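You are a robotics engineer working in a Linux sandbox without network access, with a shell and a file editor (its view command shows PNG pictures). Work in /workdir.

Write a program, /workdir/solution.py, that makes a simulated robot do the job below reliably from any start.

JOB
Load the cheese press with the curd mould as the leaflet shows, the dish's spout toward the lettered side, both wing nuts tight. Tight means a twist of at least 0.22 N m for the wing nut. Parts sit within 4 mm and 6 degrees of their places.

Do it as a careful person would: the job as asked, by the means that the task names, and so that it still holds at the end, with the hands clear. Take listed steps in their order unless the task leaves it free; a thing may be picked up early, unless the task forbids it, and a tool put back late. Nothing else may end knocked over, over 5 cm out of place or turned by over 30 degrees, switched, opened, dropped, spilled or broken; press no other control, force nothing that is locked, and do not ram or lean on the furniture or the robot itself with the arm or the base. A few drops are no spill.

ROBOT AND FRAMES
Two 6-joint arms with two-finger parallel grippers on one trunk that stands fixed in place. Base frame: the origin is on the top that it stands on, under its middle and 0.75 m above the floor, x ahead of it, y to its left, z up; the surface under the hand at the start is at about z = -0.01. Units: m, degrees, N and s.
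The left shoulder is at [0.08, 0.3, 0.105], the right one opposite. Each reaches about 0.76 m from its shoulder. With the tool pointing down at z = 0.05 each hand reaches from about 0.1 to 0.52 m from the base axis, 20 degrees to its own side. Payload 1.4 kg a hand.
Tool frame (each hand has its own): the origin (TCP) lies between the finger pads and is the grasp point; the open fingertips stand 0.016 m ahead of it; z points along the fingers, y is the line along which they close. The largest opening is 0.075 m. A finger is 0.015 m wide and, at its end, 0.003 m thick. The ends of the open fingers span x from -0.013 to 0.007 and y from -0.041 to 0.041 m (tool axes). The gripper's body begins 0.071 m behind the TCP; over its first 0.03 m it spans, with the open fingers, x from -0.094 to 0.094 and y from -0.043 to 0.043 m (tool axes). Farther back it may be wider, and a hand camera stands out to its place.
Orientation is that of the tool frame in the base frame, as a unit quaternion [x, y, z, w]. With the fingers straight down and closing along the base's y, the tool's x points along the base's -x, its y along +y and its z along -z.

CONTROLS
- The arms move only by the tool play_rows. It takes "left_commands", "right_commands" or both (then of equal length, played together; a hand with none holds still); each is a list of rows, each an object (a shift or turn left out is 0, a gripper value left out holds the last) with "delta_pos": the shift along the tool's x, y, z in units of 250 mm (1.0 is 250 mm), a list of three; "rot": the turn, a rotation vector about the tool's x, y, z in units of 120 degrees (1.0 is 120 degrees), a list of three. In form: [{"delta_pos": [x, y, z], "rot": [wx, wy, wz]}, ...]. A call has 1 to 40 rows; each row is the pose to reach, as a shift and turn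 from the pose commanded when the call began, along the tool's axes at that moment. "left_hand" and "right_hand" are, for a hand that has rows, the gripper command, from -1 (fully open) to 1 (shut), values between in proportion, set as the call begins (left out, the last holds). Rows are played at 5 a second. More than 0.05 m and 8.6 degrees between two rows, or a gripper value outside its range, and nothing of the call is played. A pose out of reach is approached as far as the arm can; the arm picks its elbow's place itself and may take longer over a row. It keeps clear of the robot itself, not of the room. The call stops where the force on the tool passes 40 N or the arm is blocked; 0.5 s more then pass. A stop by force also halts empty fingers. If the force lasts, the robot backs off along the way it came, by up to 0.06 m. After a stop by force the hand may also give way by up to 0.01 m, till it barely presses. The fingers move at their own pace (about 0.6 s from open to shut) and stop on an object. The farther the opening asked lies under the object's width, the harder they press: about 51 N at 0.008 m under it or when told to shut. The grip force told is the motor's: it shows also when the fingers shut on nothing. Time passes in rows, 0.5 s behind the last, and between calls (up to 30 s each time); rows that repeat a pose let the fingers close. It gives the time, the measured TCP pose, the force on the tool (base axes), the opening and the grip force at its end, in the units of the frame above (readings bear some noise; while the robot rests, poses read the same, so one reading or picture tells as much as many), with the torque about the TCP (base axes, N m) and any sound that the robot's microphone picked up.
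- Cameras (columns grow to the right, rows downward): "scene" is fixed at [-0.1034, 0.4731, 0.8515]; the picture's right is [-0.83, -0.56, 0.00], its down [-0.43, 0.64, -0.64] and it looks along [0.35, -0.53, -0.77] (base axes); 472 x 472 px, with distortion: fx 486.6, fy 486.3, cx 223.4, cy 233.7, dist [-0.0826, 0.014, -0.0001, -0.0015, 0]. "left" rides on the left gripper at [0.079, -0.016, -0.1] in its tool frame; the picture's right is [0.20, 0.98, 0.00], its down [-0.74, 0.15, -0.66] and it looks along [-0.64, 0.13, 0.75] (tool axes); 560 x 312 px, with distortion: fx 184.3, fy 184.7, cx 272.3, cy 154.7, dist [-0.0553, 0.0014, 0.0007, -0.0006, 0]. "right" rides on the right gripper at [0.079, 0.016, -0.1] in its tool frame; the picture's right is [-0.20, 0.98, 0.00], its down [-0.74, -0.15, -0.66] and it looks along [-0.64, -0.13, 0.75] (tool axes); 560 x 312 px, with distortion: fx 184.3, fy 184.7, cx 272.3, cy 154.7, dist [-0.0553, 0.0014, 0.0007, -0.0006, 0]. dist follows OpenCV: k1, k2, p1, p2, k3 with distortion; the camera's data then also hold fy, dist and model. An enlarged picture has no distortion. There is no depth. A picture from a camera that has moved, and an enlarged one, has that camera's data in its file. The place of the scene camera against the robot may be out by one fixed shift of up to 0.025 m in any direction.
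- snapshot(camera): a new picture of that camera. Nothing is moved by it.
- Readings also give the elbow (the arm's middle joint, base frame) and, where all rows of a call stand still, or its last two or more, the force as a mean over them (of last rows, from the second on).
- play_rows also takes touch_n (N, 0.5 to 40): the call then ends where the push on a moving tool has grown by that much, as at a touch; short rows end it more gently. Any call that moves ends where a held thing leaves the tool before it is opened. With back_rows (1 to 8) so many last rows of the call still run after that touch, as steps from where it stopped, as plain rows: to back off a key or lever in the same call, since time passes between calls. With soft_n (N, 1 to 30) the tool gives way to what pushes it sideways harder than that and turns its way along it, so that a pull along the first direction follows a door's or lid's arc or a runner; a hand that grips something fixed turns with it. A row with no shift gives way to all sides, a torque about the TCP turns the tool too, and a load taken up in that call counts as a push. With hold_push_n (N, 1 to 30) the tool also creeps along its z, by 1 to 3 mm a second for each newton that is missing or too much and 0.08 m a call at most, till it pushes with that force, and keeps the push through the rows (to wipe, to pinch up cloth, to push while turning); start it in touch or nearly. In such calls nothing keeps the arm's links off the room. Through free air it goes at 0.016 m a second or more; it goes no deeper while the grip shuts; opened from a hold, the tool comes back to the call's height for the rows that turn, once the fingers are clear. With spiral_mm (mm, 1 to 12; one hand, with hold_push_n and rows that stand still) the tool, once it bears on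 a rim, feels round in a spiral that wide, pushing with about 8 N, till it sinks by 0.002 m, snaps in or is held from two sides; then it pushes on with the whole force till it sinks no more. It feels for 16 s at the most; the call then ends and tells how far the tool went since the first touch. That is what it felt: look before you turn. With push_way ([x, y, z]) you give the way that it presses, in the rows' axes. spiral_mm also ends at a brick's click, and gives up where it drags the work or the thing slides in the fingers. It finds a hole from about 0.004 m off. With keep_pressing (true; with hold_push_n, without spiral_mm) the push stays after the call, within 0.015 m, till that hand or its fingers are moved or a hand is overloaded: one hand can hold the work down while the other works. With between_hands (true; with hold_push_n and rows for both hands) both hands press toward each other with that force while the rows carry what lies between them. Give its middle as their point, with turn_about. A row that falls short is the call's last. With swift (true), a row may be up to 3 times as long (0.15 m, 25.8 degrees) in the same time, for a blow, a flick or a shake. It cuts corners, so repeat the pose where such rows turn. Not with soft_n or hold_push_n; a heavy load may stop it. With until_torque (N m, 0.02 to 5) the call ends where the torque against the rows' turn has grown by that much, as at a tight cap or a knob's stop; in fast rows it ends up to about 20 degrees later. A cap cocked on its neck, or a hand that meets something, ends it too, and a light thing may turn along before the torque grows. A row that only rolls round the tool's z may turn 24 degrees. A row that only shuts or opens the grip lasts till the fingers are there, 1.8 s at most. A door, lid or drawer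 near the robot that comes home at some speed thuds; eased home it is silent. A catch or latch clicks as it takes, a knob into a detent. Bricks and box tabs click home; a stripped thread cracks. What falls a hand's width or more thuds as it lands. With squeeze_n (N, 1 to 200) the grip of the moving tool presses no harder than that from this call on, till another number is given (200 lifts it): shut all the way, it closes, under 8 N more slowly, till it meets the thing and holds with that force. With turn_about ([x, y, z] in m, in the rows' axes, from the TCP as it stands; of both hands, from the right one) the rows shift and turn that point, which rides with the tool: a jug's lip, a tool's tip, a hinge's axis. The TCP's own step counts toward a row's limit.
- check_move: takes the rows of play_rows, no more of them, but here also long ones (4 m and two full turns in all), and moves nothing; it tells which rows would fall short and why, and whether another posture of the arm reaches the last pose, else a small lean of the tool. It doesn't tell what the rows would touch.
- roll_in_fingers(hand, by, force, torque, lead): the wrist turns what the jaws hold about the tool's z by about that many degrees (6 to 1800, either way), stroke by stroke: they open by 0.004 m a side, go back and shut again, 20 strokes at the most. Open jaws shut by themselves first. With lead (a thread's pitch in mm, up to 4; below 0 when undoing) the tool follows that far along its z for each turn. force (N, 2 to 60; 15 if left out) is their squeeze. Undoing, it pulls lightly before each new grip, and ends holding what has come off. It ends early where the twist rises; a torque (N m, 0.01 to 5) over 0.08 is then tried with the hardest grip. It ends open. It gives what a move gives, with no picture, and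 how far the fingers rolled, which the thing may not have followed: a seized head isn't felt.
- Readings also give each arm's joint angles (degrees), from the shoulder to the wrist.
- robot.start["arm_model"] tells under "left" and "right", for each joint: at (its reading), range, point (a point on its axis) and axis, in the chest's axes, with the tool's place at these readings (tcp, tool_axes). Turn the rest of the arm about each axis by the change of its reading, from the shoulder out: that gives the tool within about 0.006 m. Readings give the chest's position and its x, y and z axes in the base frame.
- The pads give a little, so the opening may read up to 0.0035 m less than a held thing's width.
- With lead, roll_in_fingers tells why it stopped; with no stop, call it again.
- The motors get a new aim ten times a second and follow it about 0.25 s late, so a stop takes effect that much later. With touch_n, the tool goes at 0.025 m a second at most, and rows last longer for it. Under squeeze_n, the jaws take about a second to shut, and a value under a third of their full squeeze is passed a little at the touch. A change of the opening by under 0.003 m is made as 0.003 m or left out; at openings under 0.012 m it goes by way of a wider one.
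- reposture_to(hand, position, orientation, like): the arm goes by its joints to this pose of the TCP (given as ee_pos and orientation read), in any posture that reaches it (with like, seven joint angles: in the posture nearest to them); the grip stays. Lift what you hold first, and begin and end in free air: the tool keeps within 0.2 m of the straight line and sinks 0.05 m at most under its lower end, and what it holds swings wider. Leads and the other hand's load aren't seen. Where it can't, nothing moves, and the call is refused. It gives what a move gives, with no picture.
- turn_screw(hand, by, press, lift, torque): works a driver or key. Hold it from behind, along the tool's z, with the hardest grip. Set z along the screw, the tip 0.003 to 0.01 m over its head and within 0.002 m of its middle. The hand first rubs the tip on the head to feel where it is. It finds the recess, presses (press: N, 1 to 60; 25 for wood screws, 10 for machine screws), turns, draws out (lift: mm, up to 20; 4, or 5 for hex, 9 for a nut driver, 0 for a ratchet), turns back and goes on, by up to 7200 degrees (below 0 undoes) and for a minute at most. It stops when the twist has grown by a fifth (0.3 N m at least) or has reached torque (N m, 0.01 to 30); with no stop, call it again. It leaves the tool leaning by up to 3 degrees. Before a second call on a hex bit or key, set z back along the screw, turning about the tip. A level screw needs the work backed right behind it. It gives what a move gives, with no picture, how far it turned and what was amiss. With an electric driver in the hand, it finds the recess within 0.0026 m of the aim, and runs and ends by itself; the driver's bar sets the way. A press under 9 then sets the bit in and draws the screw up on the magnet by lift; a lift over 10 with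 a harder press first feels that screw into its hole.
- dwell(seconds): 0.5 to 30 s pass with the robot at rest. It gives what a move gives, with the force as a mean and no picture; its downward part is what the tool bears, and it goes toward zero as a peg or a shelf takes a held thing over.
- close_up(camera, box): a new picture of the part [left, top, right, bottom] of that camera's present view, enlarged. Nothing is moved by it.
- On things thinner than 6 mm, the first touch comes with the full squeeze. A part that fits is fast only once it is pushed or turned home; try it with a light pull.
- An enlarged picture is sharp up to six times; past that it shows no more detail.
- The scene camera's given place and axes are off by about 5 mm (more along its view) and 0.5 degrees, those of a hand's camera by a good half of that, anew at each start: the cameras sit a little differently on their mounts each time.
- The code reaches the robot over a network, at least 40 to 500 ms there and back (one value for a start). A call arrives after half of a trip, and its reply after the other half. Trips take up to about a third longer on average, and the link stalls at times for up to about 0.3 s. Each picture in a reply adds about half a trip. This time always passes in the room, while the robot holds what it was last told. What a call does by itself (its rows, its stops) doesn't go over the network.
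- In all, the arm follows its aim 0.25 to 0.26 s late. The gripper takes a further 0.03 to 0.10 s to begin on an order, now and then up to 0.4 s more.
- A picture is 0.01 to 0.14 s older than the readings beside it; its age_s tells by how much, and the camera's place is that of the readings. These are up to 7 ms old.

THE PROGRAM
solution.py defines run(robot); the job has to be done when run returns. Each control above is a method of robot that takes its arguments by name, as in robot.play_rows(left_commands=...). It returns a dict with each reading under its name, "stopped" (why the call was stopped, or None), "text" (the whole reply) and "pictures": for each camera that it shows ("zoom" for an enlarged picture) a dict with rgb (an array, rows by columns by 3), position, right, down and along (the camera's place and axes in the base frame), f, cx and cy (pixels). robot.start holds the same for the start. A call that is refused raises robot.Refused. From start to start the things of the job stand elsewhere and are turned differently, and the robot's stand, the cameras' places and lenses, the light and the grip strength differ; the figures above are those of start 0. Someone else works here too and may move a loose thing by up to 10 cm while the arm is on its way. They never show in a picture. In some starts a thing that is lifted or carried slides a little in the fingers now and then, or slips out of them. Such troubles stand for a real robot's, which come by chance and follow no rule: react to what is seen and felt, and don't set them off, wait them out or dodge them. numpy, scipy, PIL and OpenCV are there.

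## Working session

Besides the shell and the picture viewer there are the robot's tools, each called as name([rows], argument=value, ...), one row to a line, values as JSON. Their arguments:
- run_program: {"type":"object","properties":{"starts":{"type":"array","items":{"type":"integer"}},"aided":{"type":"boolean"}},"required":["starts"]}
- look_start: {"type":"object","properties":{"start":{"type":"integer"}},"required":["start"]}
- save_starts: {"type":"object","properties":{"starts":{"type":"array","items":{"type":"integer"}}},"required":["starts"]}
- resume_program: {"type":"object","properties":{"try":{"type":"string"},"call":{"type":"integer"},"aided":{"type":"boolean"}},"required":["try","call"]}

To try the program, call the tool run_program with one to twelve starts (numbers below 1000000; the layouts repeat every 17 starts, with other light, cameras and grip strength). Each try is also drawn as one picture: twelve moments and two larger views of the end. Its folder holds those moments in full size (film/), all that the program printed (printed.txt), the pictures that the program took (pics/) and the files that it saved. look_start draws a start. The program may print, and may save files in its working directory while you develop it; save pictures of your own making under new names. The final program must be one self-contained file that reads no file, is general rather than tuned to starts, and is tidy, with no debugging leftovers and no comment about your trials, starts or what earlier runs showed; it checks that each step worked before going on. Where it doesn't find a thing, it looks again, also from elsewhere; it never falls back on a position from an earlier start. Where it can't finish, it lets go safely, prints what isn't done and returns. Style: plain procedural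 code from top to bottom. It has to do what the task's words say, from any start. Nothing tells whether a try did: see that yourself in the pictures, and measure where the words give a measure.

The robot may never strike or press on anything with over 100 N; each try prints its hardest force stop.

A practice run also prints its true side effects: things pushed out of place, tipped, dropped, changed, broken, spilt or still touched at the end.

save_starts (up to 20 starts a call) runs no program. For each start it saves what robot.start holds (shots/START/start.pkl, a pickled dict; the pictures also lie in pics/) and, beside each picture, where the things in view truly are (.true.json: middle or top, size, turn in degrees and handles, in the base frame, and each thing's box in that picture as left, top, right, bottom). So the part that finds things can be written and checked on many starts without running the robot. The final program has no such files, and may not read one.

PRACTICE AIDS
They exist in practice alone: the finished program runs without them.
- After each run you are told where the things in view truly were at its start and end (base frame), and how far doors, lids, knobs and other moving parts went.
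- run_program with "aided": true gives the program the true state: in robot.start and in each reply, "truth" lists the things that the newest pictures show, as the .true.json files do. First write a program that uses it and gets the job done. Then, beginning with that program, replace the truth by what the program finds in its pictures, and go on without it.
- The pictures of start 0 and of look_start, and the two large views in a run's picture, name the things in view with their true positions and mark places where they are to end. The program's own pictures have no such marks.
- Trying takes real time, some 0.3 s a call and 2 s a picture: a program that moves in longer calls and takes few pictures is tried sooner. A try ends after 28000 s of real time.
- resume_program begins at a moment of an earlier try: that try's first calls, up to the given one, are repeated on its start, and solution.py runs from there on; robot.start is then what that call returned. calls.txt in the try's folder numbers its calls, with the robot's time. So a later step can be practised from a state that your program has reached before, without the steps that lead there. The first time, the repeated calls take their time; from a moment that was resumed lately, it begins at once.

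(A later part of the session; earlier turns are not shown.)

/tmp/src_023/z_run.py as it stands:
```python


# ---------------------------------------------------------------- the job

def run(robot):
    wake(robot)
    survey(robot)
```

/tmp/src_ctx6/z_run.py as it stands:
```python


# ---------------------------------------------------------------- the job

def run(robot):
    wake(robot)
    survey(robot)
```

```bash
cd /workdir && wc -l src/* && cat src/j_handling.py
```

```text
    91 src/a_geometry.py
   174 src/b_shapes.py
   235 src/c_vision.py
   115 src/d_kinematics.py
   198 src/e_space.py
   185 src/f_robot.py
   195 src/g_looking.py
   180 src/h_finding.py
   140 src/i_choosing.py
   438 src/j_handling.py
   211 src/k_screwing.py
    38 src/z_run.py
  2200 total
# ---------------------------------------------------------------- taking

def observe(hand, name, slack, views, anew=False):
    """Fits a resting thing in the hand's pictures, which corrects its pose and the arm's errors; False if it doesn't show."""
    T, views = THINGS[name], [past_hand(hand, view) for view in views]
    fit, share, info = fit_part(views, name, T, seeming(hand, T, slack), anew)
    if not convincing(views, name, fit, share, 0.1):
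        return False
    turned = gap(T, fit)[5]
    THINGS[name] = adopt(hand, nudged(T, np.r_[np.zeros(5), turned * (abs(turned) > 10)]), fit, info, slack)
    return True


def spot(robot, hand, name):
    """Looks at a loose part where it was last seen and around there; False if it isn't there."""
    T, on_table = THINGS[name], THINGS[name][2, 3] < 0.01
    THINGS[name] = upright(T, 0) if on_table else T
    for across, yaw in ((0.002, 4), (0.012, 90)):
        slack = spread_of(across, *((0.0004, 0.2) if on_table else (0.001, 1)), 0 if kind_of(name) in ROUND else yaw)
        view = look_at(robot, hand, name, 0.004 + 2 * np.sqrt(np.trace(seeming(hand, T, slack)[:2, :2])))
        if observe(hand, name, slack, [view], anew=yaw > 10):
            return True
    return False


def bore_on_top(robot, hand):
    return bore_shows(look_at(robot, hand, 'block'), 'block', THINGS['block'] @ FALLEN['block-upturned'])


def gripping(hand):
    return ARMS[hand]['opening'] > 0.002


def check_hold(robot, hand, views=()):
    """Fits the held part in the hand's pictures, as it may have shifted between the pads; False if that fails."""
    arm, here = ARMS[hand], tool(hand)
    name, T = arm['load'], here @ arm['hold']
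    pads = here @ shift(z=0.008)
    J = np.kron(np.eye(2), here[:3, :3])
    J[:3, 3:] = np.radians(np.cross(here[:3, :3].T, T[:3, 3] - pads[:3, 3]).T)
    for doubt in (1, 2.5, 5) if gripping(hand) else ():
        cov = J @ np.diag((doubt * np.array([0.002, 0.0005, 0.002, 1.5, 3, 1.5])) ** 2) @ J.T
        cov[5, 5] += 10 ** 2 * (kind_of(name) == 'nut')
        guesses = [pads @ shift(z=0.002 * doubt * out) @ turn(y=2.5 * doubt * tip) @ inv(pads) @ T
                   for out, tip in ((0, 1), (0, -1), (1, 0), (1, 1), (1, -1))]
        seen = [posed(hand, view) for view in views] if views and doubt == 1 else [look_at(robot, hand, name, 0.006 * doubt)]
        fit, share, _ = fit_part(seen, name, T, cov, guesses=guesses)
        if convincing(seen, name, fit, share, 0.1):
            arm['hold'] = inv(here) @ fit
            return True
    return False


def shut_on(robot, hand, name, opening):
    """Shuts the jaws on the part; False if they have a nut by a wing's faces or its thin flange, from which it would spring."""
    jaws(robot, hand, 0)
    if kind_of(name) != 'nut':
        return True
    if 0.017 < ARMS[hand]['opening'] < 0.03:
        jaws(robot, hand, opening)
        settle(robot, hand, shift(z=0.0025) @ tool(hand), tries=2)
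        spot(robot, hand, name)
        jaws(robot, hand, 0)
    return 0.01 < ARMS[hand]['opening'] < 0.017 or ARMS[hand]['opening'] > 0.03


def take(robot, name, hand, G, opening):
    """Takes the part with the tool at G in its frame and lifts it; False if it has moved or didn't come along."""
    arm, was, top = ARMS[hand], THINGS[name], height_of(name)

    def gripped():
        return upright(THINGS[name]) @ G

    def above(tips):
        return shift(z=tips - carry(G, (0, 0, TIP))[2]) @ gripped()

    heights = max(0.11 - was[2, 3], top + 0.03), top + 0.016, top + 0.006
    travel(robot, hand, leaned(hand, above(heights[0]), room=4))
    arm['halt'] = None
    for tips in heights:
        if not spot(robot, hand, name):
            forget(name)
            return False
        if name == 'block' and name in LAST_SEEN and bore_on_top(robot, hand):
            THINGS['block-upturned'] = THINGS.pop(name)
            return False
        moved = gap(was, THINGS[name])
        if np.linalg.norm(moved[:2]) > 0.015 or abs(moved[5]) > 10:
            return False
        settle(robot, hand, above(tips), 0.003 + 0.03 * (tips - top), tries=2)
    glide(robot, hand, gripped(), 0.25, free=False)
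    for _ in range(3):
        if arm['halt'] or settle(robot, hand, gripped(), 0.0012, tries=3) > 0.004:
            arm['shunned'].append(angles(hand, gripped()))
            glide(robot, hand, above(top + 0.02))
            return False
        if not spot(robot, hand, name) or np.linalg.norm(gap(tool(hand), gripped())[:3]) < 0.0022:
            break
    if not shut_on(robot, hand, name, opening):
        jaws(robot, hand, opening)
        glide(robot, hand, above(top + 0.02))
        return False
    offset = inv(tool(hand)) @ THINGS[name]
    arm.update(load=name, hold=shift(y=inv(G)[1, 3] - offset[1, 3]) @ offset, release=opening, light=arm['sag'].copy())
    loosen(hand, 0.3)
    glide(robot, hand, shift(z=0.04) @ tool(hand), 0.3)
    if check_hold(robot, hand):
        return True
    if gripping(hand):
        glide(robot, hand, was @ inv(offset), 0.3, free=False)
        let_go(robot, hand)
    return False


def let_go(robot, hand):
    """Opens the jaws and draws them up out of the part."""
    arm = ARMS[hand]
    name = arm['load']
    THINGS[name] = pose_of(name)
    jaws(robot, hand, arm['release'])
    arm.update(load=None, sag=arm['light'])
    loosen(hand, 0.3)
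    rise = THINGS[name][2, 3] + height_of(name) + 0.018 - carry(tool(hand), (0, 0, TIP))[2]
    glide(robot, hand, shift(z=rise) @ tool(hand), 0.3)


def holder(name):
    return next(hand for hand, arm in ARMS.items() if arm['load'] == name)


# ---------------------------------------------------------------- placing

def best_turn(hand, goal, turned, rise, skip=()):
    """The goal, turned in the way that suits the present hold best."""
    arm, goals = ARMS[hand], goal @ turns(2, turned)
    return turned[np.argmin(strain(hand, arm['load'], goals @ inv(arm['hold']), arm['release'], rise, skip))]


def marks_of(hand):
    """The points of the held part's foot that have to meet their places, in the tool's frame."""
    arm = ARMS[hand]
    return carry(arm['hold'], [(0, y, 0) for y in (RODS if arm['load'] == 'bar' else [0])])


def holding_at(hand, T):
    """The tool's pose that has the held part at T, tipped as far as the wrist needs."""
    return tool(hand, leaned(hand, T @ inv(ARMS[hand]['hold']), T[:3, 3]))


def set_down(robot, hand, goal):
    """Lowers the held part to the table at goal."""
    name = ARMS[hand]['load']
    if goal is None:
        raise Trouble(f'there is no free place for the {name}')
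    goal = goal @ turn(z=best_turn(hand, goal, ALIKE[kind_of(name)], 0.03))
    travel(robot, hand, angles(hand, holding_at(hand, shift(z=0.07) @ goal)))
    check_hold(robot, hand)
    settle(robot, hand, holding_at(hand, shift(z=0.012) @ goal), 0.004, marks_of(hand), 1)
    if not gripping(hand):
        raise Trouble(f'the {name} has slipped out')
    glide(robot, hand, holding_at(hand, shift(z=-0.004) @ goal), 0.1, free=False)
    let_go(robot, hand)
    THINGS[name] = upright(THINGS[name], 0)
    if tilt_of(goal) > 10:
        forget(name)


def rods_for(name):
    return RODS if name == 'bar' else [y for y, nut in zip(RODS, PARTS[5:]) if nut == name]


def in_sight(hand, T, points):
    """The share of the points that the hand's camera would see past the held part with the tool at T."""
    arm = ARMS[hand]
    view = dict(CAMERAS[hand], T=T @ arm['mount'])
    cover = [(fingers(arm['opening'])[1], T), (SHAPES[kind_of(arm['load'])], T @ arm['hold'])]
    return np.mean(in_picture(view, pixel(view, points), 10) & ~covered(cover, view['T'][:3, 3], points))


def lookout(hand, over):
    """Joint readings that hold the part at over, or beside it if it would hide the knob or rods that it goes on."""
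    name = ARMS[hand]['load']
    rings = [ring(0.008, ROD_TOP, y=y) for y in rods_for(name)] + [ring(0.014, 0.113)] * (name == 'block')
    if not rings:
        return angles(hand, holding_at(hand, over))
    points = carry(THINGS['press'], np.vstack(rings)[:, :3])
    steps = corners(np.arange(-5, 6) * 0.014, np.arange(-3, 4) * 0.02, [0])
    q = np.array([angles(hand, holding_at(hand, over @ shift(*step))) for step in steps])
    able = (spare(hand, q) > 2) & (arm_room(hand, q, solids(skip=[name])) > 0.015)
    seen = np.array([in_sight(hand, T, points) for T in tool(hand, q)])
    return q[np.argmax(able * (1 + seen) - 3 * np.linalg.norm(steps, axis=1))]


def sight_rod(robot, hand, y, views):
    """Corrects the arm's errors by a look at the bar, which shows how far away the rod's end is, and then at that end."""
    press, bar, end = THINGS['press'], seat_of('bar'), THINGS['press'] @ shift(0, y, ROD_TOP)
    views = [past_hand(hand, view) for view in [look_at(robot, hand, 'bar'), *views]]
    fit, share, _ = best_fit(views, SHAPES['bar'], bar, spread_of(0.004, 0.004, 1, 1), hiders('bar', 'press'))
    if share > 0.4:
        press = shift(*gap(end, fit @ inv(bar) @ end)[:3]) @ press
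        fit = refine(views, dict(SHAPES['press'], edges=rod_end(y)), press, spread_of(0.0007, 0.0007, 0, 0), 0.0015,
                     hiders('press'))[0]
        loosen(hand, 0.3)
        adopt(hand, end, fit @ shift(0, y, ROD_TOP), np.linalg.inv(spread_of(0.0007, 0.0007, 1, 1)),
              spread_of(0.0002, 0.0002, 0.3, 0.3))


def sight_seat(robot, hand, press_too=True):
    """Looks at the held part, the press and what the part goes on."""
    name = ARMS[hand]['load']
    support = SEAT[kind_of(name)][0]
    views = [look_at(robot, hand, thing, 0.006) for thing in (name, support) if thing != 'press']
    for y in rods_for(name):
        rod = carry(THINGS['press'], rod_end(y)[:, :3])
        if in_sight(hand, tool(hand), rod) > 0.1:
            views.append(close_up(robot, hand, rod, 0.012))
    if not check_hold(robot, hand, views):
        raise Trouble(f'the {name} has slipped')
    if press_too:
        sight_press(robot, hand, views)
    if support != 'press':
        observe(hand, support, spread_of(0.0007, 0.0004, 0.3, 0), views)
    if kind_of(name) == 'nut':
        sight_rod(robot, hand, *rods_for(name), views)


def lifted(hand, seat):
    """How high the held part's foot still is above its seat."""
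    return carry(tool(hand), marks_of(hand))[:, 2].max() - seat[2, 3]


def lower(robot, hand, seat, height):
    """Eases the held part toward so high above its seat, and gives how high it then is."""
    ease(robot, hand, angles(hand, holding_at(hand, shift(z=height) @ seat)), free=False)
    return lifted(hand, seat)


def stir(robot, hand, seat, radius):
    """Rubs the held part lightly round its seat's mouth in a spiral, out one way and in the other, so that it drops in."""
    name = ARMS[hand]['load']
    T = upright(seat, pose_of(name)[2, 3] - 0.004)
    out = np.linspace(0.001, radius, int(radius / 0.00017))
    size, a = np.r_[out, out[::-1], 0], np.r_[out, out[::-1] + 0.0006, 0] * 2 * np.pi / 0.0012
    swing = np.degrees(size / ROD_Y) * 0.7 * np.sin(0.62 * a) * (name == 'bar')
    path = [angles(hand, holding_at(hand, nudged(T, np.r_[r * np.cos(b), r * np.sin(b), 0, 0, 0, w])))
            for r, b, w in zip(size, a, swing)]
    drive(robot, hand, path, free=False)


def line_up(robot, hand, turned, hover, press_too=True):
    """Brings the held part to hover just over its seat's mouth, turned by so much; gives the seat as last seen.

    Without press_too, the press is looked at only from beside the seat, where the part hides less of it.
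    """
    name = ARMS[hand]['load']
    depth = SEAT[kind_of(name)][2]

    def over(height):
        return shift(z=depth + height) @ seat_of(name) @ turn(z=turned)

    travel(robot, hand, lookout(hand, over(0.03)))
    sight_seat(robot, hand)
    if name in ('block', 'bar'):
        glide(robot, hand, tool(hand, lookout(hand, over(0.022))))
        sight_seat(robot, hand)
        glide(robot, hand, holding_at(hand, over(0.022)))
    settle(robot, hand, holding_at(hand, over(0.013)), 0.002, marks_of(hand), 2)
    for look in range(5):
        sight_seat(robot, hand, press_too)
        T = holding_at(hand, over(hover))
        miss = carry(tool(hand), marks_of(hand)) - carry(T, marks_of(hand))
        if np.linalg.norm(miss * (1, 1, 0.3), axis=1).max() < 0.0008 + 0.0002 * look:
            break
        if settle(robot, hand, T, 0.0008, marks_of(hand), 3) > 0.006:
            raise Trouble(f'the {name} cannot be brought over its place')
    return over(-depth)


def sink(robot, hand, seat, depth):
    """Lowers the held part into its seat's mouth, rubbing it about if it catches; False if it stays out."""
    lower(robot, hand, seat, depth - 0.007)
    for radius, dip in ((0.003, 0.003), (0.005, 0.002), (None, 0.001)):
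        if depth > 0.01 and depth - 0.009 < lifted(hand, seat) < depth:
            lower(robot, hand, seat, depth - 0.013)
        if lifted(hand, seat) < depth - (0.009 if depth > 0.01 else dip):
            return True
        if radius:
            stir(robot, hand, seat, radius)
    return False


def shift_bar(robot, hand, seat, depth):
    """Lines the bar up anew by the scene camera when it has caught on the rods' ends; False if that doesn't show it."""
    T = shift(z=depth - lifted(hand, seat)) @ pose_of('bar')
    views = [look_at(robot, 'scene', 'press', 0.02)]
    press = fit_press(views, spread_of(0.001, 0.001, 0.4, 0.3))[0]
    views = [look_at(robot, 'scene', 'bar', 0.015)]
    fit, share, _ = fit_part(views, 'bar', press @ inv(THINGS['press']) @ T, spread_of(0.004, 0.0007, 0.7, 1.5))
    if not convincing(views, 'bar', fit, share, 0.3):
        return False
    ARMS[hand]['hold'] = inv(tool(hand)) @ THINGS['press'] @ inv(press) @ fit
    glide(robot, hand, shift(z=0.006) @ tool(hand), 0.2, free=False)
    return settle(robot, hand, holding_at(hand, shift(z=depth + 0.004) @ seat), 0.0008, marks_of(hand), 3) < 0.003


def place(robot, name):
    """Sets the held part on its seat, as near to the press's middle as that lets it go."""
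    hand, depth = holder(name), SEAT[name][2]
    for attempt in range(4):
        turned = best_turn(hand, seat_of(name), end_turns(name), depth + 0.006, ['mould'])
        seat = line_up(robot, hand, turned, 0.004, name != 'bar' or attempt % 2 == 0)
        if sink(robot, hand, seat, depth) or name == 'bar' and shift_bar(robot, hand, seat, depth) and sink(robot, hand, seat, depth):
            home = shift(*THINGS['press'][:2, 3] - seat[:2, 3]) @ seat
            if depth > 0.01:
                glide(robot, hand, holding_at(hand, shift(z=0.006) @ home), 0.15, free=False)
                for height in (0.003, -0.001):
                    lower(robot, hand, home, height)
            if lifted(hand, home) < 0.012:
                return let_go(robot, hand)
        glide(robot, hand, holding_at(hand, shift(z=depth + 0.03) @ seat), 0.2)
    raise Trouble(f'the {name} does not go into its place')


def shows_seated(robot, hand, name):
    """Whether the hand's camera shows the part in its place."""
    seat = seat_of(name)
    seat = seat @ turn(z=min(ALIKE[name], key=lambda a: abs(wrap(yaw_of(inv(seat) @ THINGS[name]) - a))))
    views = [look_at(robot, hand, name)]
    sight_press(robot, hand, views)
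    for guess in (upright(THINGS[name], seat[2, 3]), seat, THINGS[name]):
        THINGS[name] = guess
        if observe(hand, name, spread_of(0.002, 0.001, 0.8, 0 if name in ROUND else 2), views):
            off = gap(seat, THINGS[name])
            return (np.linalg.norm(THINGS[name][:2, 3] - THINGS['press'][:2, 3]) < 0.003 and off[2] < 0.0025
                    and np.linalg.norm(off[3:5]) < (1.5 if name == 'dish' else 2.5) and (name in ROUND or abs(off[5]) < 3)
                    and (name != 'dish' or spout_shows([posed(hand, views[0])], THINGS[name])))
    return False


def seated(robot, name):
    """Whether the part shows in its place, from where the hand at work is or else from elsewhere."""
    hand = min(HANDS, key=lambda hand: (ARMS[hand]['parked'], np.linalg.norm(ARMS[hand]['foot'] - THINGS['press'][:2, 3])))
    tried = [ARMS[hand]['q']]
    while not shows_seated(robot, hand, name):
        if len(tried) == 3 or not go_look(robot, hand, skin(name, seat_of(name))[:, :3], avoid=tried):
            return False
        tried.append(ARMS[hand]['q'])
    return True


def in_the_way(name):
    """A loose part that stands where this one has to go, or None."""
    body = skin(kind_of(name), seat_of(name))[:, :3]
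    for other in PARTS:
        if other in THINGS and other not in PLACED + [name]:
            if distance(body, [(THINGS[other] @ frame, *sizes) for frame, *sizes in BULK[kind_of(other)]]).min() < 0.006:
                return other
    return None


def next_move(name):
    """The part to take next, which is a fallen one, one in this one's way or itself; its stopover or None; and the grip."""
    fallen = next((thing for thing in THINGS if kind_of(thing) in FALLEN), None)
    moved = fallen or in_the_way(name) or name
    grip = best_grip(name, seat_of(name), end_turns(name), True) if moved == name else [np.inf]
    strained, aside = raised(moved) if fallen else stopover(moved) if grip[0] > 5.5 else (np.inf, None)
    if strained + 2.5 < grip[0]:
        grip = best_grip(moved, aside, ALIKE[kind_of(moved)], False)
    else:
        aside = None
    if grip[0] > 40:
        forget(moved)
        raise Trouble(f'the {moved} is out of reach')
    return moved, aside, grip[1:]


def permitted(robot, hand, T):
    """Whether the robot, which keeps its own distance from itself, would bring the tool down to T with room to spare."""
    park(robot, other_than(hand))
    way = route(hand, leaned(hand, shift(z=0.1) @ T, room=4))
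    if way is None:
        return False
    around = [leaned(hand, shift(*step) @ T) for step in corners((-0.005, 0.005), (-0.005, 0.005), [0])]
    path = np.vstack([way[::len(way) // 34 + 1], way[-1], around])
    return 'fall short' not in robot.check_move(**rows_for(hand, in_range(hand, path)))['text']


def get(robot, name):
    """Takes the part in a grip that suits its seat, or first moves it or what is in its way; False if it isn't held yet."""
    for _ in range(25):
        moved, aside, (hand, G, opening) = next_move(name)
        bearings_taken(robot, hand)
        jaws(robot, hand, opening)
        if permitted(robot, hand, THINGS[moved] @ G):
            taken = take(robot, moved, hand, G, opening)
            if taken and aside is not None:
                set_down(robot, hand, aside)
            return taken and aside is None
        ARMS[hand]['shunned'].append(angles(hand, THINGS[moved] @ G))
    raise Trouble(f'the {name} cannot be got at')


def at_seat(name):
    return name in PARTS and name in THINGS and np.linalg.norm(gap(seat_of(name), pose_of(name))[:3]) < 0.015


def empty_hands(robot):
    """After a mishap: sets down what a hand still holds, and forgets the place of what it has lost."""
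    for hand, arm in ARMS.items():
        name = arm['load']
        if name and gripping(hand):
            arm['shunned'].append(arm['q'])
            elsewhere = THINGS[name][2, 3] > 0.01 or name in LAST_SEEN
            set_down(robot, hand, (stopover if name in PARTS else raised)(name)[1] if elsewhere else THINGS[name])
        elif at_seat(name):
            let_go(robot, hand)
        elif name:
            forget(name)
            arm.update(load=None, sag=arm['light'])
            park(robot, hand)


def bring(robot, name, put, check):
    """Takes the part and has put() set it in its place, over again until check() finds it there."""
    why = f'the {name} does not sit right'
    for _ in range(12):
        try:
            empty_hands(robot)
            find(robot)
            if at_seat(name) and check(robot, name):
                return PLACED.append(name)
            if not missing() and get(robot, name):
                put(robot, name)
        except Lost:
            raise
        except (Trouble, robot.Refused) as trouble:
            why = trouble
    raise Trouble(why)
```

```bash
cd /workdir && cat src/k_screwing.py src/z_run.py
```

```text
# ---------------------------------------------------------------- the wing nuts

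PITCH = 0.00125
BITE = 0.0016  # how far a nut drops over its rod's end before the thread takes
RUN_DOWN = 360 * (ROD_TOP - BITE - BAR_TOP) / PITCH  # degrees from there to the level bar
TURNED = {}  # how many degrees each nut has gone since
CLEAR_OF_WINGS = 0.06
ASKEW = 32  # degrees by which the wings may stand off the jaws' faces while these grip the hub
# Twists in N m as read, with the wrist's friction of up to 0.15 in them.
SNUG, TIGHT, AMPLE = 0.25, 0.40, 0.50


def start_thread(robot, name):
    """Sets the held nut on its rod and turns it till a pull doesn't take it off."""
    hand = holder(name)
    arm, TURNED[name] = ARMS[hand], 0.0
    for radius in (0.002, 0.004, 0.005, 0.006):
        found = strain(hand, name, seat_of(name) @ turns(2, ANY_TURN) @ inv(arm['hold']), arm['release'], 0.004)
        _, half, middle = min((worst - half / 10, half, middle) for half in (30, 40, 50)
                              for worst, middle in zip(over_swing(found, half), ANY_TURN))
        seat = line_up(robot, hand, middle + half, 0.005, press_too=False)
        # A rod's end that is met lower than it seemed to be lies farther along the line of sight.
        sight = seat[:3, 3] - (tool(hand) @ arm['mount'])[:3, 3]
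        seat = shift(*sight / sight[2] * min(lower(robot, hand, seat, -0.005) + 0.002, 0)) @ seat
        stir(robot, hand, seat, radius)
        pressed = upright(seat, pose_of(name)[2, 3] - 0.005)
        swing = [pressed @ turn(z=-angle) for angle in range(0, 2 * half + 1, 5)]
        drive(robot, hand, [angles(hand, holding_at(hand, T)) for T in swing], free=False)
        down = lifted(hand, swing[-1])
        if lower(robot, hand, swing[-1], down + 0.011) < down + 0.004:
            lower(robot, hand, upright(pose_of(name)), 0)
            return let_go(robot, hand)
        glide(robot, hand, holding_at(hand, shift(z=0.03) @ swing[-1]))
    raise Trouble(f'the {name} does not take on its thread')


def on_rod(robot, hand, name, press_too=False):
    """Finds how the nut sits on its rod; False if it doesn't show there."""
    views = [look_at(robot, hand, name, 0.012)]
    if press_too:
        sight_press(robot, hand, views)
    for slack, anew in ((spread_of(0.0002, 0.0005, 0.3, 90), False), (spread_of(0.0005, 0.002, 0.3, 90), True)):
        height = np.clip(THINGS[name][2, 3], ROD_TOP - 0.015, ROD_TOP)
        THINGS[name] = shift(*seat_of(name)[:2, 3], height) @ turn(z=yaw_of(THINGS[name]))
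        if observe(hand, name, slack, views, anew):
            return True
    return not press_too and on_rod(robot, hand, name, True)


def best_stroke(name, short):
    """The hand that turns the nut most easily, its tool's lean, and the middle and half width of its strokes.

    A short stroke begins square to two flats of the hub, best to those where the fingers come next to the wings.
    """
    leans, middles, choices = np.arange(-35, 36, 5.0), yaw_of(THINGS[name]) + ANY_TURN, []
    tools = shift(*seat_of(name)[:2, 3], THINGS[name][2, 3] + 0.006) @ turns(2, middles)[:, None] @ leaning(leans)
    for hand in HANDS:
        found = strain(hand, name, tools, CLEAR_OF_WINGS, 0.003, ['bar', 'press']) + (leans / 25) ** 2
        for half in (10, 20) if short else (40, 50, 60):
            poor = [{160: 0, 30: 1.5}.get((a + half) % 180, np.inf) if short else 0 for a in ANY_TURN]
            total = over_swing(found, half) - half / 5 + np.c_[poor]
            m, n = np.unravel_index(np.argmin(total), total.shape)
            choices.append((total[m, n], hand, leans[n], middles[m], half))
    return min(choices)[1:]


def over_nut(name, stroke, angle, rise=0.0):
    """Joint readings with the jaws at the nut's hub or so high above, at that angle of the stroke."""
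    hand, lean, middle, _ = stroke
    foot = THINGS[name][:3, 3]
    return leaned(hand, shift(*foot + (0.006 + rise) * UP) @ turn(z=middle + angle) @ leaning(lean), foot, 2.0)


def reach_nut(robot, name, short=False):
    """Takes the better hand over the nut and gives its stroke; None if the nut doesn't show on its rod."""
    bearings_taken(robot, best_stroke(name, short)[0])
    stroke = best_stroke(name, short)
    hand, half = stroke[0], stroke[3]
    jaws(robot, hand, CLEAR_OF_WINGS)
    for angle in (0, min(half, 30), -min(half, 30)):
        travel(robot, hand, over_nut(name, stroke, angle, 0.035))
        if on_rod(robot, hand, name, True):
            return stroke
    return None


def twist(hand):
    return NOW[hand + '_wrist_torque'][2]


def leave_nut(robot, hand, name):
    jaws(robot, hand, CLEAR_OF_WINGS)
    on_rod(robot, hand, name)
    glide(robot, hand, shift(z=0.04) @ tool(hand))


def screw_down(robot, name, stroke, most):
    """Turns the nut by its hub, stroke by stroke, by so many degrees; True if it came to resist before that."""
    hand, lean, middle, half = stroke

    def swung():
        return wrap(yaw_of(tool(hand) @ inv(leaning(lean))) - middle)

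    def wings():
        return yaw_of(THINGS[name]) - middle

    def swing(to, rise=0.0):
        return [over_nut(name, stroke, angle, rise) for angle in np.linspace(swung(), to, int(abs(to - swung()) / 7.2) + 2)[1:]]

    turned, snug, rise = 0.0, False, 0.03
    for _ in range(int(most / 50) + 5):
        were = wings()
        trailing = (were - half + ASKEW) % 180
        first = half if trailing < 195 - 2 * half else half + trailing - 180
        drive(robot, hand, swing(first, rise), 1.45, wait=3, **jaws_at(hand, CLEAR_OF_WINGS))
        if rise:
            glide(robot, hand, tool(hand, over_nut(name, stroke, first)), 0.25)
        seen, rise = on_rod(robot, hand, name), 0.0
        slip = wrap(2 * (wings() - were)) / 2
        turned -= slip
        if not seen or turned > most - 10:
            break
        if abs(slip) > 15:
            continue
        settle(robot, hand, tool(hand, over_nut(name, stroke, first)), 0.0025, tries=2)
        before, askew = swung(), wrap(2 * (wings() - swung())) / 2
        path = swing(max(-half, first - most + turned), -0.001)
        snug = not drive(robot, hand, path, 1.45, False, 5, until_torque=0.35, **jaws_at(hand, 0)) or twist(hand) > SNUG
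        # The shutting jaws square the nut to the nearest flats of its eight-sided hub.
        gone = before - swung() + (askew - np.copysign(22.5, askew)) * (ARMS[hand]['opening'] < 0.02)
        turned += gone
        THINGS[name] = THINGS[name] @ shift(z=-PITCH * gone / 360) @ turn(z=-gone)
        if snug or turned > most - 10:
            break
    TURNED[name] += turned
    leave_nut(robot, hand, name)
    return snug


def pair_nuts():
    """Gives each nut the rod that it is more easily brought to."""
    one, other = PARTS[5:]
    totals = []
    for _ in range(2):
        totals.append(sum(min(best_grip(name, seat_of(name), ANY_TURN, True)[0], 9) for name in (one, other)))
        THINGS[one], THINGS[other] = THINGS[other], THINGS[one]
    if totals[1] < totals[0]:
        THINGS[one], THINGS[other] = THINGS[other], THINGS[one]


def run_down(robot, name):
    """Turns the first nut down to the level bar's top, the second till it is snug; False if it isn't on its rod."""
    goal, balks = RUN_DOWN + (900 if name == PARTS[-1] else -150), 0
    for _ in range(8):
        stroke, before = reach_nut(robot, name), TURNED.setdefault(name, 0.0)
        if stroke is None:
            forget(name)
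            return False
        snug = screw_down(robot, name, stroke, goal - before)
        balks = balks + 1 if snug and TURNED[name] < before + 45 else 0
        if TURNED[name] > goal - 30 or snug and TURNED[name] > RUN_DOWN - 300 or balks == 3:
            return True
    raise Trouble(f'the {name} does not run down its thread')


def nip(robot, name):
    """Turns the nut on in short steps till it is amply tight or the stroke ends; gives the greatest twist."""
    for _ in range(3):
        were = yaw_of(THINGS[name])
        stroke = reach_nut(robot, name, short=True)
        slip = wrap(2 * (yaw_of(THINGS[name]) - were)) / 2
        if stroke and abs(slip) < 7:
            break
    else:
        raise Trouble(f'the {name} does not show on its rod')
    hand, half, most = stroke[0], stroke[3], 0.0
    drive(robot, hand, [over_nut(name, stroke, slip + half, 0.03)])
    glide(robot, hand, tool(hand, over_nut(name, stroke, slip + half)), 0.25)
    on_rod(robot, hand, name)
    settle(robot, hand, tool(hand, over_nut(name, stroke, slip + half)), 0.002, tries=2)
    jaws(robot, hand, 0)
    for angle in range(half - 4, -half - 1, -4):
        drive(robot, hand, [over_nut(name, stroke, slip + angle, -0.001)], free=False)
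        most = max(most, twist(hand))
        if most > AMPLE:
            break
    leave_nut(robot, hand, name)
    return most


def tighten(robot):
    """Tightens the nuts by turns, since each loads or eases the other, till three in a row were tight."""
    firm, why = 0, 'the nuts do not get tight'
    for name in PARTS[5:] * 8:
        try:
            most = nip(robot, name)
            stroke = most < SNUG and reach_nut(robot, name)
            if stroke:
                screw_down(robot, name, stroke, 540)
        except (Trouble, robot.Refused) as trouble:
            most, why = 0.0, trouble
        firm = firm + 1 if most > TIGHT else 0
        if firm == 3:
            break
    else:
        raise Trouble(why)
    for name in PARTS[5:]:
        if THINGS[name][2, 3] > ROD_TOP - BITE - 0.002 and TURNED[name] < RUN_DOWN / 2:
            raise Trouble(f'the {name} is stuck above the bar')


# ---------------------------------------------------------------- the job

def put_down_here(robot, hand):
    """Lowers what the hand holds straight down till it rests on something, and lets go."""
    name = ARMS[hand]['load']
    body, obstacles = skin(kind_of(name), pose_of(name))[:, :3], solids(skip=[name])
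    drop = next(z for z in np.arange(0, 1, 0.002) if distance(body - z * UP, obstacles).min() <= 0)
    glide(robot, hand, shift(z=-drop) @ tool(hand), 0.15, free=False)
    let_go(robot, hand)


def withdraw(robot):
    """Sets down what is still held and takes the hands clear."""
    with suppress(Trouble, robot.Refused):
        empty_hands(robot)
    for hand in sorted(HANDS, key=lambda hand: ARMS[hand]['load'] is None):
        with suppress(Trouble, robot.Refused):
            if ARMS[hand]['load']:
                put_down_here(robot, hand)
            park(robot, hand)


def run(robot):
    wake(robot)
    try:
        survey(robot)
        for name in PARTS[:5]:
            bring(robot, name, place, seated)
        pair_nuts()
        for name in PARTS[5:]:
            bring(robot, name, start_thread, run_down)
        tighten(robot)
    except (Trouble, robot.Refused) as trouble:
        undone = [f'placing the {name}' for name in PARTS if name not in PLACED] + ['tightening the nuts']
        print(f'Stopped, because {trouble}. Not done: {", ".join(undone)}.')
    withdraw(robot)
```

```bash
cd /workdir && cat src/h_finding.py src/i_choosing.py
```

```text
# ---------------------------------------------------------------- finding things

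LAST_SEEN = {}
ROUND = ('mould', 'follower', 'block', 'block-upturned')
SEARCHED = {'bar': (-3, 0, 3), 'nut': range(0, 180, 15), 'nut-lying': range(0, 360, 6), 'nut-upturned': range(0, 180, 15),
            'block-lying': range(0, 180, 15)}
SURE = dict(dish=0.4, mould=0.5, follower=0.5, block=0.45, bar=0.68, nut=0.45)  # least share of edges found
SURE.update({'block-lying': 0.48, 'block-upturned': 0.45, 'nut-lying': 0.38, 'nut-upturned': 0.45})


def spout_shows(views, T):
    spout = dict(SHAPES['dish'], edges=np.vstack(SPOUT))
    return max(agreement(view, spout, T, hiders('dish')) for view in views) > 0.3


def bore_shows(view, name, T):
    """Whether a block at pose T has the bore in its foot; None if that end can't be seen."""
    bore = shape([ring(0.012, 0, light=1, n=32)])
    if unit(view['T'][:3, 3] - T[:3, 3]) @ T[:3, 2] > -0.2 or len(traced(view, bore, T, hiders(name))[0]) < 20:
        return None
    return agreement(view, bore, T, hiders(name)) > 0.35


def fit_part(views, name, T, cov, anew=False, guesses=()):
    """Fits a part near T. Wings, spout and bore are searched for all round; with anew, a bar's ends along it."""
    kind, others = kind_of(name), hiders(name)
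    body = SHAPES[kind]
    turned = SEARCHED.get(kind, (0,)) if anew else (0,)
    guesses = [*guesses] + [T @ turn(z=a) for a in (12, -12) if standing(kind) == 'nut']
    fit = best_fit(views, body, T, cov, others, turned, guesses)
    if kind == 'nut':
        telling, steps = np.vstack(wing_edges()), turns(2, np.arange(-90, 90, 4.0))
    elif kind == 'dish' and not spout_shows(views, fit[0]):
        telling, steps = np.vstack(SPOUT), turns(2, np.arange(0, 360, 1.5))
    elif kind == 'bar' and anew:
        telling, steps = body['edges'][np.abs(body['edges'][:, 3]) > 0.5], [shift(y=y) for y in np.arange(-0.1, 0.1, 0.0015)]
    elif kind == 'block-lying' and T[2, 3] < 0.01:
        ends = [bore_shows(views[0], name, fit[0] @ turn(z=a) @ FALLEN[kind]) for a in (0, 180)]
        return fit[0] @ turn(z=180 * (ends[0] is False or ends[1] is True)), *fit[1:]
    else:
        return fit
    step = max(steps, key=lambda step: agreement(views[0], dict(body, edges=telling), fit[0] @ step, others))
    other = refine(views, body, fit[0] @ step, cov, 0.003, others, T @ step)
    return other if (spout_shows(views, other[0]) if kind == 'dish' else other[1] > fit[1]) else fit


def convincing(views, name, T, share, ease_by=0.0, showing=0.0):
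    """Whether enough of the part's edges show, were found and have its colour."""
    kind = kind_of(name)
    view = fullest(views, SHAPES[kind], T, hiders(name))
    _, uv, normal, _ = traced(view, SHAPES[kind], T, hiders(name))
    whole = len(outline(SHAPES[kind], carry(inv(T), view['T'][:3, 3]))[0])
    if len(uv) < max(showing * whole, 0.15 * len(SHAPES[kind]['edges'])) or share < SURE[kind] - ease_by:
        return False
    return likeness(kind, sample(view['lab'], (uv - 2 * normal)[None])).mean() > 0.35


def vacant(kind, T):
    """Whether no known thing stands where the middle of a part at T would be."""
    return distance(carry(T, [(0, 0, height_of(kind) / 2)]), solids(skip=['table']))[0] > 0.005


def recognise(view, name, T):
    """Fits the part around T, standing and fallen over; keeps the pose that fits best, if one does."""
    fits = []
    for guise in [name] + [name + way for way in ('-lying', '-upturned') if kind_of(name + way) in SEARCHED]:
        cov = spread_of(0.008 if guise == 'block-lying' else 0.005, 0.003, 0.3, 0 if guise in ROUND else 90)
        cov = cov if view['camera'] == 'scene' else seeming(view['camera'], T, cov)
        fit, share, _ = fit_part([view], guise, T, cov, anew=True)
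        if convincing([view], guise, fit, share, showing=0.35):
            fits.append((share, guise, fit))
    if fits:
        _, guise, fit = max(fits, key=lambda fit: fit[0])
        if vacant(kind_of(guise), upright(fit, T[2, 3])):
            THINGS[guise] = upright(fit, T[2, 3])


def likely_places(view, name, kind, level):
    """The three likeliest poses of the part on what stands so high, the table or more."""
    found = [shift(z=level) @ T for T in sightings(dict(view, T=shift(z=-level) @ view['T']), kind, 20, LAST_SEEN.get(name))]
    return [T for T in found if vacant(kind, T) and distance(T[None, :3, 3], solids())[0] < 0.004
            and not covered(hiders(), view['T'][:3, 3], carry(T, [(0, 0, OUTLINES[kind][0])]))[0]][:3]


def seek(robot, camera, fallen_too):
    """Searches the camera's whole picture for the parts that aren't known, and looks closely at the likeliest places."""
    view, sought = snapshot(robot, camera), [(name, kind_of(name), 0) for name in PARTS]
    if fallen_too:
        sought += [('block', 'block-lying', 0), *product(PARTS[5:], ['nut'], (BASE_TOP, BAR_TOP))]
    for name, kind, level in sought:
        for T in likely_places(view, name, kind, level) if name in missing() else ():
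            if name in missing():
                recognise(close_up(robot, camera, skin(kind, T)[:, :3], dict(bar=0.05, dish=0.03).get(kind, 0.02)), name, T)


def find_press(robot):
    """Finds the press, which sets the table's height in the scene camera's frame, and the leaflet behind it."""
    view = snapshot(robot, 'scene')
    for T in sightings(view, 'press', 4):
        close = close_up(robot, 'scene', skin('press', T)[:, :3], 0.02)
        fit, share, _ = best_fit([close], SHAPES['press'], T, spread_of(0.008, 0.014, 0.3, 3), turned=(-2, 0, 2))
        if share > 0.45:
            CAMERAS['scene']['T'] = shift(z=-fit[2, 3]) @ CAMERAS['scene']['T']
            THINGS['press'] = upright(fit, 0)
            find_leaflet(posed('scene', view))
            return True
    return False


def find_leaflet(view):
    body, behind = SHAPES['leaflet'], shift(0.24) @ THINGS['press']
    fits = [refine([view], body, seed, spread_of(0.02, 0.004, 1, 4), 0.02)
            for seed in slide(view, body, behind, 0.2, range(-20, 21, 4), keep=6)]
    fit, share, _ = max(fits, key=lambda fit: fit[1], default=(None, 0, None))
    if share > 0.5:
        THINGS['leaflet'] = upright(fit, 0)


def bearings_taken(robot, hand):
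    """Has the hand look at the press once from above, so that it knows its own errors roughly."""
    arm, tried = ARMS[hand], []
    while not arm['sighted'] and go_look(robot, hand, skin('press', THINGS['press'])[:, :3], (0.26, 0.32, 0.4, 0.5), tried):
        tried.append(arm['q'])
        arm['sighted'] = sight_press(robot, hand) or len(tried) == 3
    arm['sighted'] = True


def forget(name):
    LAST_SEEN[standing(name)] = pose_of(name)[:3, 3] * (1, 1, 0)
    del THINGS[name]


def missing():
    return [name for name in PARTS if name not in map(standing, THINGS)]


def look_around(robot, fallen_too):
    """Looks for the parts that aren't known: by the scene camera, then by the hands' cameras from place after place."""
    seek(robot, 'scene', fallen_too)
    close = HANDS[int(CAMERAS['scene']['T'][1, 3] < 0)]
    stops = [(hand, np.array([x, y * ARMS[hand]['side'], 0]))
             for x, y in ((0.2, 0.12), (0.3, 0.4), (0.45, 0.12), (0.1, 0.55), (0.06, 0.12), (0.4, 0.62))
             for hand in sorted(HANDS, key=lambda hand: hand != close)]
    near = [LAST_SEEN[name] + step for name in missing() if name in LAST_SEEN
            for step in ((0, 0, 0), (-0.07, 0.06, 0), (-0.07, -0.06, 0), (0.08, 0, 0))]
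    for hand, spot in [(HANDS[int(spot[1] < 0)], spot) for spot in near] + stops:
        if not missing():
            return
        bearings_taken(robot, hand)
        jaws(robot, hand, WIDEST)
        there = go_look(robot, hand, spot[None], (0.27, 0.32))
        for camera in ('scene', hand):
            if there and missing():
                seek(robot, camera, fallen_too)


def find(robot):
    """Makes sure that the place of every part is known."""
    for fallen_too in (any(name in LAST_SEEN for name in missing()), True):
        if missing():
            look_around(robot, fallen_too)
    if missing():
        raise Lost(f'the {missing()[0]} is nowhere to be seen')


def survey(robot):
    """Lifts the arms out of the way and finds the press and all parts."""
    for hand, arm in ARMS.items():
        drive(robot, hand, [leaned(hand, shift(z=z) @ tool(hand)) for z in (0.03, 0.06, 0.09, 0.12)], 1.3)
    for hand, arm in ARMS.items():
        arm['rest'] = resting_place(hand)
        park(robot, hand)
    for hand in HANDS + (None,):
        if find_press(robot):
            return find(robot)
        if hand:
            travel(robot, hand, ARMS[hand]['rest'] * (0.2, 1, 1, 1, 1, 1))
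    raise Trouble('the press is nowhere to be seen')


# ---------------------------------------------------------------- choosing a grip

TIP = 0.016
# What a part goes on, how high above that one's foot, and how far it slides down into or over it.
SEAT = dict(dish=('press', 0.0285, 0.0055), mould=('dish', 0.0025, 0.005), follower=('mould', 0.054, 0.026),
            block=('follower', 0.008, 0.020), bar=('press', 0.143, 0.027), nut=('press', ROD_TOP, 0.0))
ANY_TURN = np.arange(0, 360, 10.0)
ALIKE = dict(dish=[0.0], mould=ANY_TURN, follower=ANY_TURN, block=ANY_TURN, bar=[0.0, 180.0], nut=[0.0, 180.0])
# Where the fingertips take a part (they close along y), how far open they come, and how poor a choice that is.
TAKEN = dict(
    dish=[(turn(z=a) @ shift(0.0571, 0, 0.009) @ turn(z=flip) @ shift(-0.005), 0.016, 0)
          for a in range(35, 330, 10) for flip in (90, -90)],
    mould=[(shift(0.0412, 0, 0.062) @ turn(z=flip) @ shift(-0.005), 0.02, 0) for flip in (90, -90)],
    follower=[(shift(z=0.0115), 0.038, 0)],
    block=[(shift(z=0.028), 0.07, 0)],
    bar=[(shift(0, y, 0.004) @ turn(z=90), 0.06, (y / 0.04) ** 2) for y in (-0.03, -0.015, 0, 0.015, 0.03)],
    nut=[(shift(z=0.0055) @ turn(z=a), 0.036 + abs(a) / 2000, (a / 15) ** 2) for a in (-12, 0, 12)]
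    + [(shift(z=0.007) @ turn(z=90), 0.06, 3.0)])
TAKEN.update({kind: [(shift(z=z) @ turn(z=a), opening, 0) for a in range(0, 360, step)] for kind, z, opening, step in
              (('block-lying', 0.012, 0.07, 90), ('block-upturned', 0.02, 0.07, 180),
               ('nut-lying', 0.0005, 0.06, 180), ('nut-upturned', 0.003, 0.06, 180))})
ALIKE.update({kind: [0.0] for kind in FALLEN})


def leaning(degrees):
    """The tool over its fingertips, leaning about the closing line where the pads bear."""
    return shift(z=0.005) @ DOWN @ turns(1, degrees) @ shift(z=0.005 - TIP)


def grips(kind):
    """The tool's poses in the part's frame, leaning about the closing line; their openings; their poorness."""
    found = [(place @ leaning(lean), opening, poor + (lean / 25) ** 2)
             for place, opening, poor in TAKEN[kind] for lean in range(-45, 36, 5)]
    return [np.array(column) for column in zip(*found)]


def seat_of(name):
    """Where the part is to end. The lettered side of the press is its -x side."""
    kind = kind_of(name)
    support, height, _ = SEAT[kind]
    T = (upright(THINGS[support]) if support in PLACED + ['press'] else seat_of(support)) @ shift(z=height)
    if kind == 'nut':
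        return T @ shift(y=RODS[PARTS.index(name) - 5])
    if kind in ('mould', 'follower'):
        return shift(*np.clip(THINGS['press'][:2, 3] - T[:2, 3], -0.0008, 0.0008)) @ T
    return T @ turn(z=180) if kind == 'dish' else T


def strain(hand, name, tools, opening, rise, skip=()):
    """How awkward each of the tool poses is for holding the part, there and up to rise above."""
    arm = ARMS[hand]
    q = angles(hand, np.array([shift(z=z) @ tools for z in (0, rise / 2, rise)]))
    over = np.maximum(q[..., 3] - arm['range'][1, 3] + 3, 0)
    loose = spare(hand, q - over[..., None] * np.eye(6)[3]).min(0)
    tipped = over.max(0) / (6 if name == 'bar' and skip else 1.5)
    able = (loose > 1.5) & (tipped < 3) & (np.abs(tools[..., 2, 1]) < 0.5)
    q = q[:, able]
    room = np.minimum(arm_room(hand, q, solids(skip=[name])),
                      ball_room(tool(hand, q), finger_balls(opening), solids(skip=[name, 'table', *skip])) + 0.006)
    result = np.full(loose.shape, np.inf)
    result[able] = 4 * np.exp(-loose[able] / 4) + tipped[able] ** 2 + 12 * np.exp(-room.min(0, initial=1) / 0.007) \
        + (np.linalg.norm(tools[able][:, :2, 3] - arm['foot'], axis=1) / 0.55) ** 4 \
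        + sum(4 * np.exp(-(np.abs(q[0] - bad).max(1) / 12) ** 2) for bad in arm['shunned'])
    return result


def over_swing(found, half):
    """From the strains at ANY_TURN (rows), the worst in a swing by half to either side of each."""
    return np.max([np.roll(found, k, 0) for k in range(-half // 10, half // 10 + 1)], 0)


def strains(hand, name, T, turned, seated=False):
    """The strain for each of the part's turns at T (rows) and each grip (columns)."""
    kind = kind_of(name)
    G, openings, _ = grips(kind)
    rise, skip = (SEAT[kind][2] + 0.006, ['mould']) if seated else (0.03, [])
    found = strain(hand, name, T @ turns(2, turned)[:, None] @ G, openings.max(), rise, skip)
    return over_swing(found, 40) if kind == 'nut' and seated else found


def best_grip(name, goal, turned, seated, hands=HANDS):
    """The least strain to take the part and set it at goal, and the hand, its tool's pose in the part and its opening."""
    kind, found = kind_of(name), []
    G, openings, poor = grips(kind)
    for hand in hands:
        taking = strains(hand, name, THINGS[name], ALIKE[kind])
        total = taking + strains(hand, name, goal, turned, seated).min(0) + poor
        m, n = np.unravel_index(np.argmin(total), total.shape)
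        found.append((total[m, n], hand, turn(z=ALIKE[kind][m]) @ G[n], openings[n]))
    return min(found, key=lambda choice: choice[0])


def end_turns(name):
    return ANY_TURN if kind_of(name) == 'nut' else ALIKE[kind_of(name)]


def free_spots(name):
    """Clear places on the table, those first that lie on the part's way to the press."""
    spots = corners(np.arange(0.15, 0.46, 0.06), np.arange(-0.54, 0.55, 0.06), [0])
    obstacles = solids(skip=[name, 'table']) + [(THINGS['press'], 0.11, 0.03, 0, 0.03)]
    spots = spots[distance(spots + 0.01 * UP, obstacles) > 0.05]
    way = np.linalg.norm(spots - THINGS[name][:3, 3], axis=1) + np.linalg.norm(spots - THINGS['press'][:3, 3], axis=1)
    return spots[np.argsort(way)[:30]]


def raised(name):
    """A pose on the table, turned so far that the fallen part drops onto its foot from it, and the strain of that.

    If no grip allows that where it lies, the pose is one that merely lies better.
    """
    kind, best = kind_of(name), (np.inf, None)
    G, openings, poor = grips(kind)
    for hand in HANDS:
        taking = strains(hand, name, THINGS[name], [0.0]) + poor
        for spot, angle in product(free_spots(name)[:12], (0, 65, 70, 75, 80)):
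            T = turn(y=-angle)
            poses = shift(*spot - skin(kind, T)[:, 2].min() * UP) @ turns(2, np.arange(0, 360, 20.0)) @ T
            total = (strain(hand, name, poses[:, None] @ G, openings[0], 0.03) + taking).min(1) + min(80 - angle, 35) / 4
            if total.min() < best[0]:
                best = total.min(), poses[np.argmin(total)]
    return best


def stopover(name):
    """A free place on the table where the part can be set down and taken anew for its seat, and the strain of that."""
    kind, best = kind_of(name), (np.inf, None)
    poor, turned = grips(kind)[2], np.arange(0, 360, 15.0) if kind not in ROUND else ANY_TURN
    first = [strains(hand, name, THINGS[name], ALIKE[kind]).min(0) + poor for hand in HANDS]
    last = [strains(hand, name, seat_of(name), end_turns(name), True).min(0) + poor for hand in HANDS]
    obstacles = solids(skip=[name, 'table'])
    for spot in free_spots(name):
        poses = shift(*spot) @ turns(2, turned)
        there = [strains(hand, name, shift(*spot), turned) for hand in HANDS]
        legs = [np.min([(strained + end).min(1) for strained, end in zip(there, ends)], 0) for ends in (first, last)]
        if kind != 'dish':
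            legs = [np.minimum(leg, np.roll(leg, len(turned) // 2)) if kind not in ROUND else np.full_like(leg, leg.min()) for leg in legs]
        total = legs[0] + legs[1] + 12 * np.exp(-ball_room(poses, skin(kind, np.eye(4)), obstacles) / 0.01)
        if total.min() < best[0]:
            best = total.min(), poses[np.argmin(total)]
    return best
```

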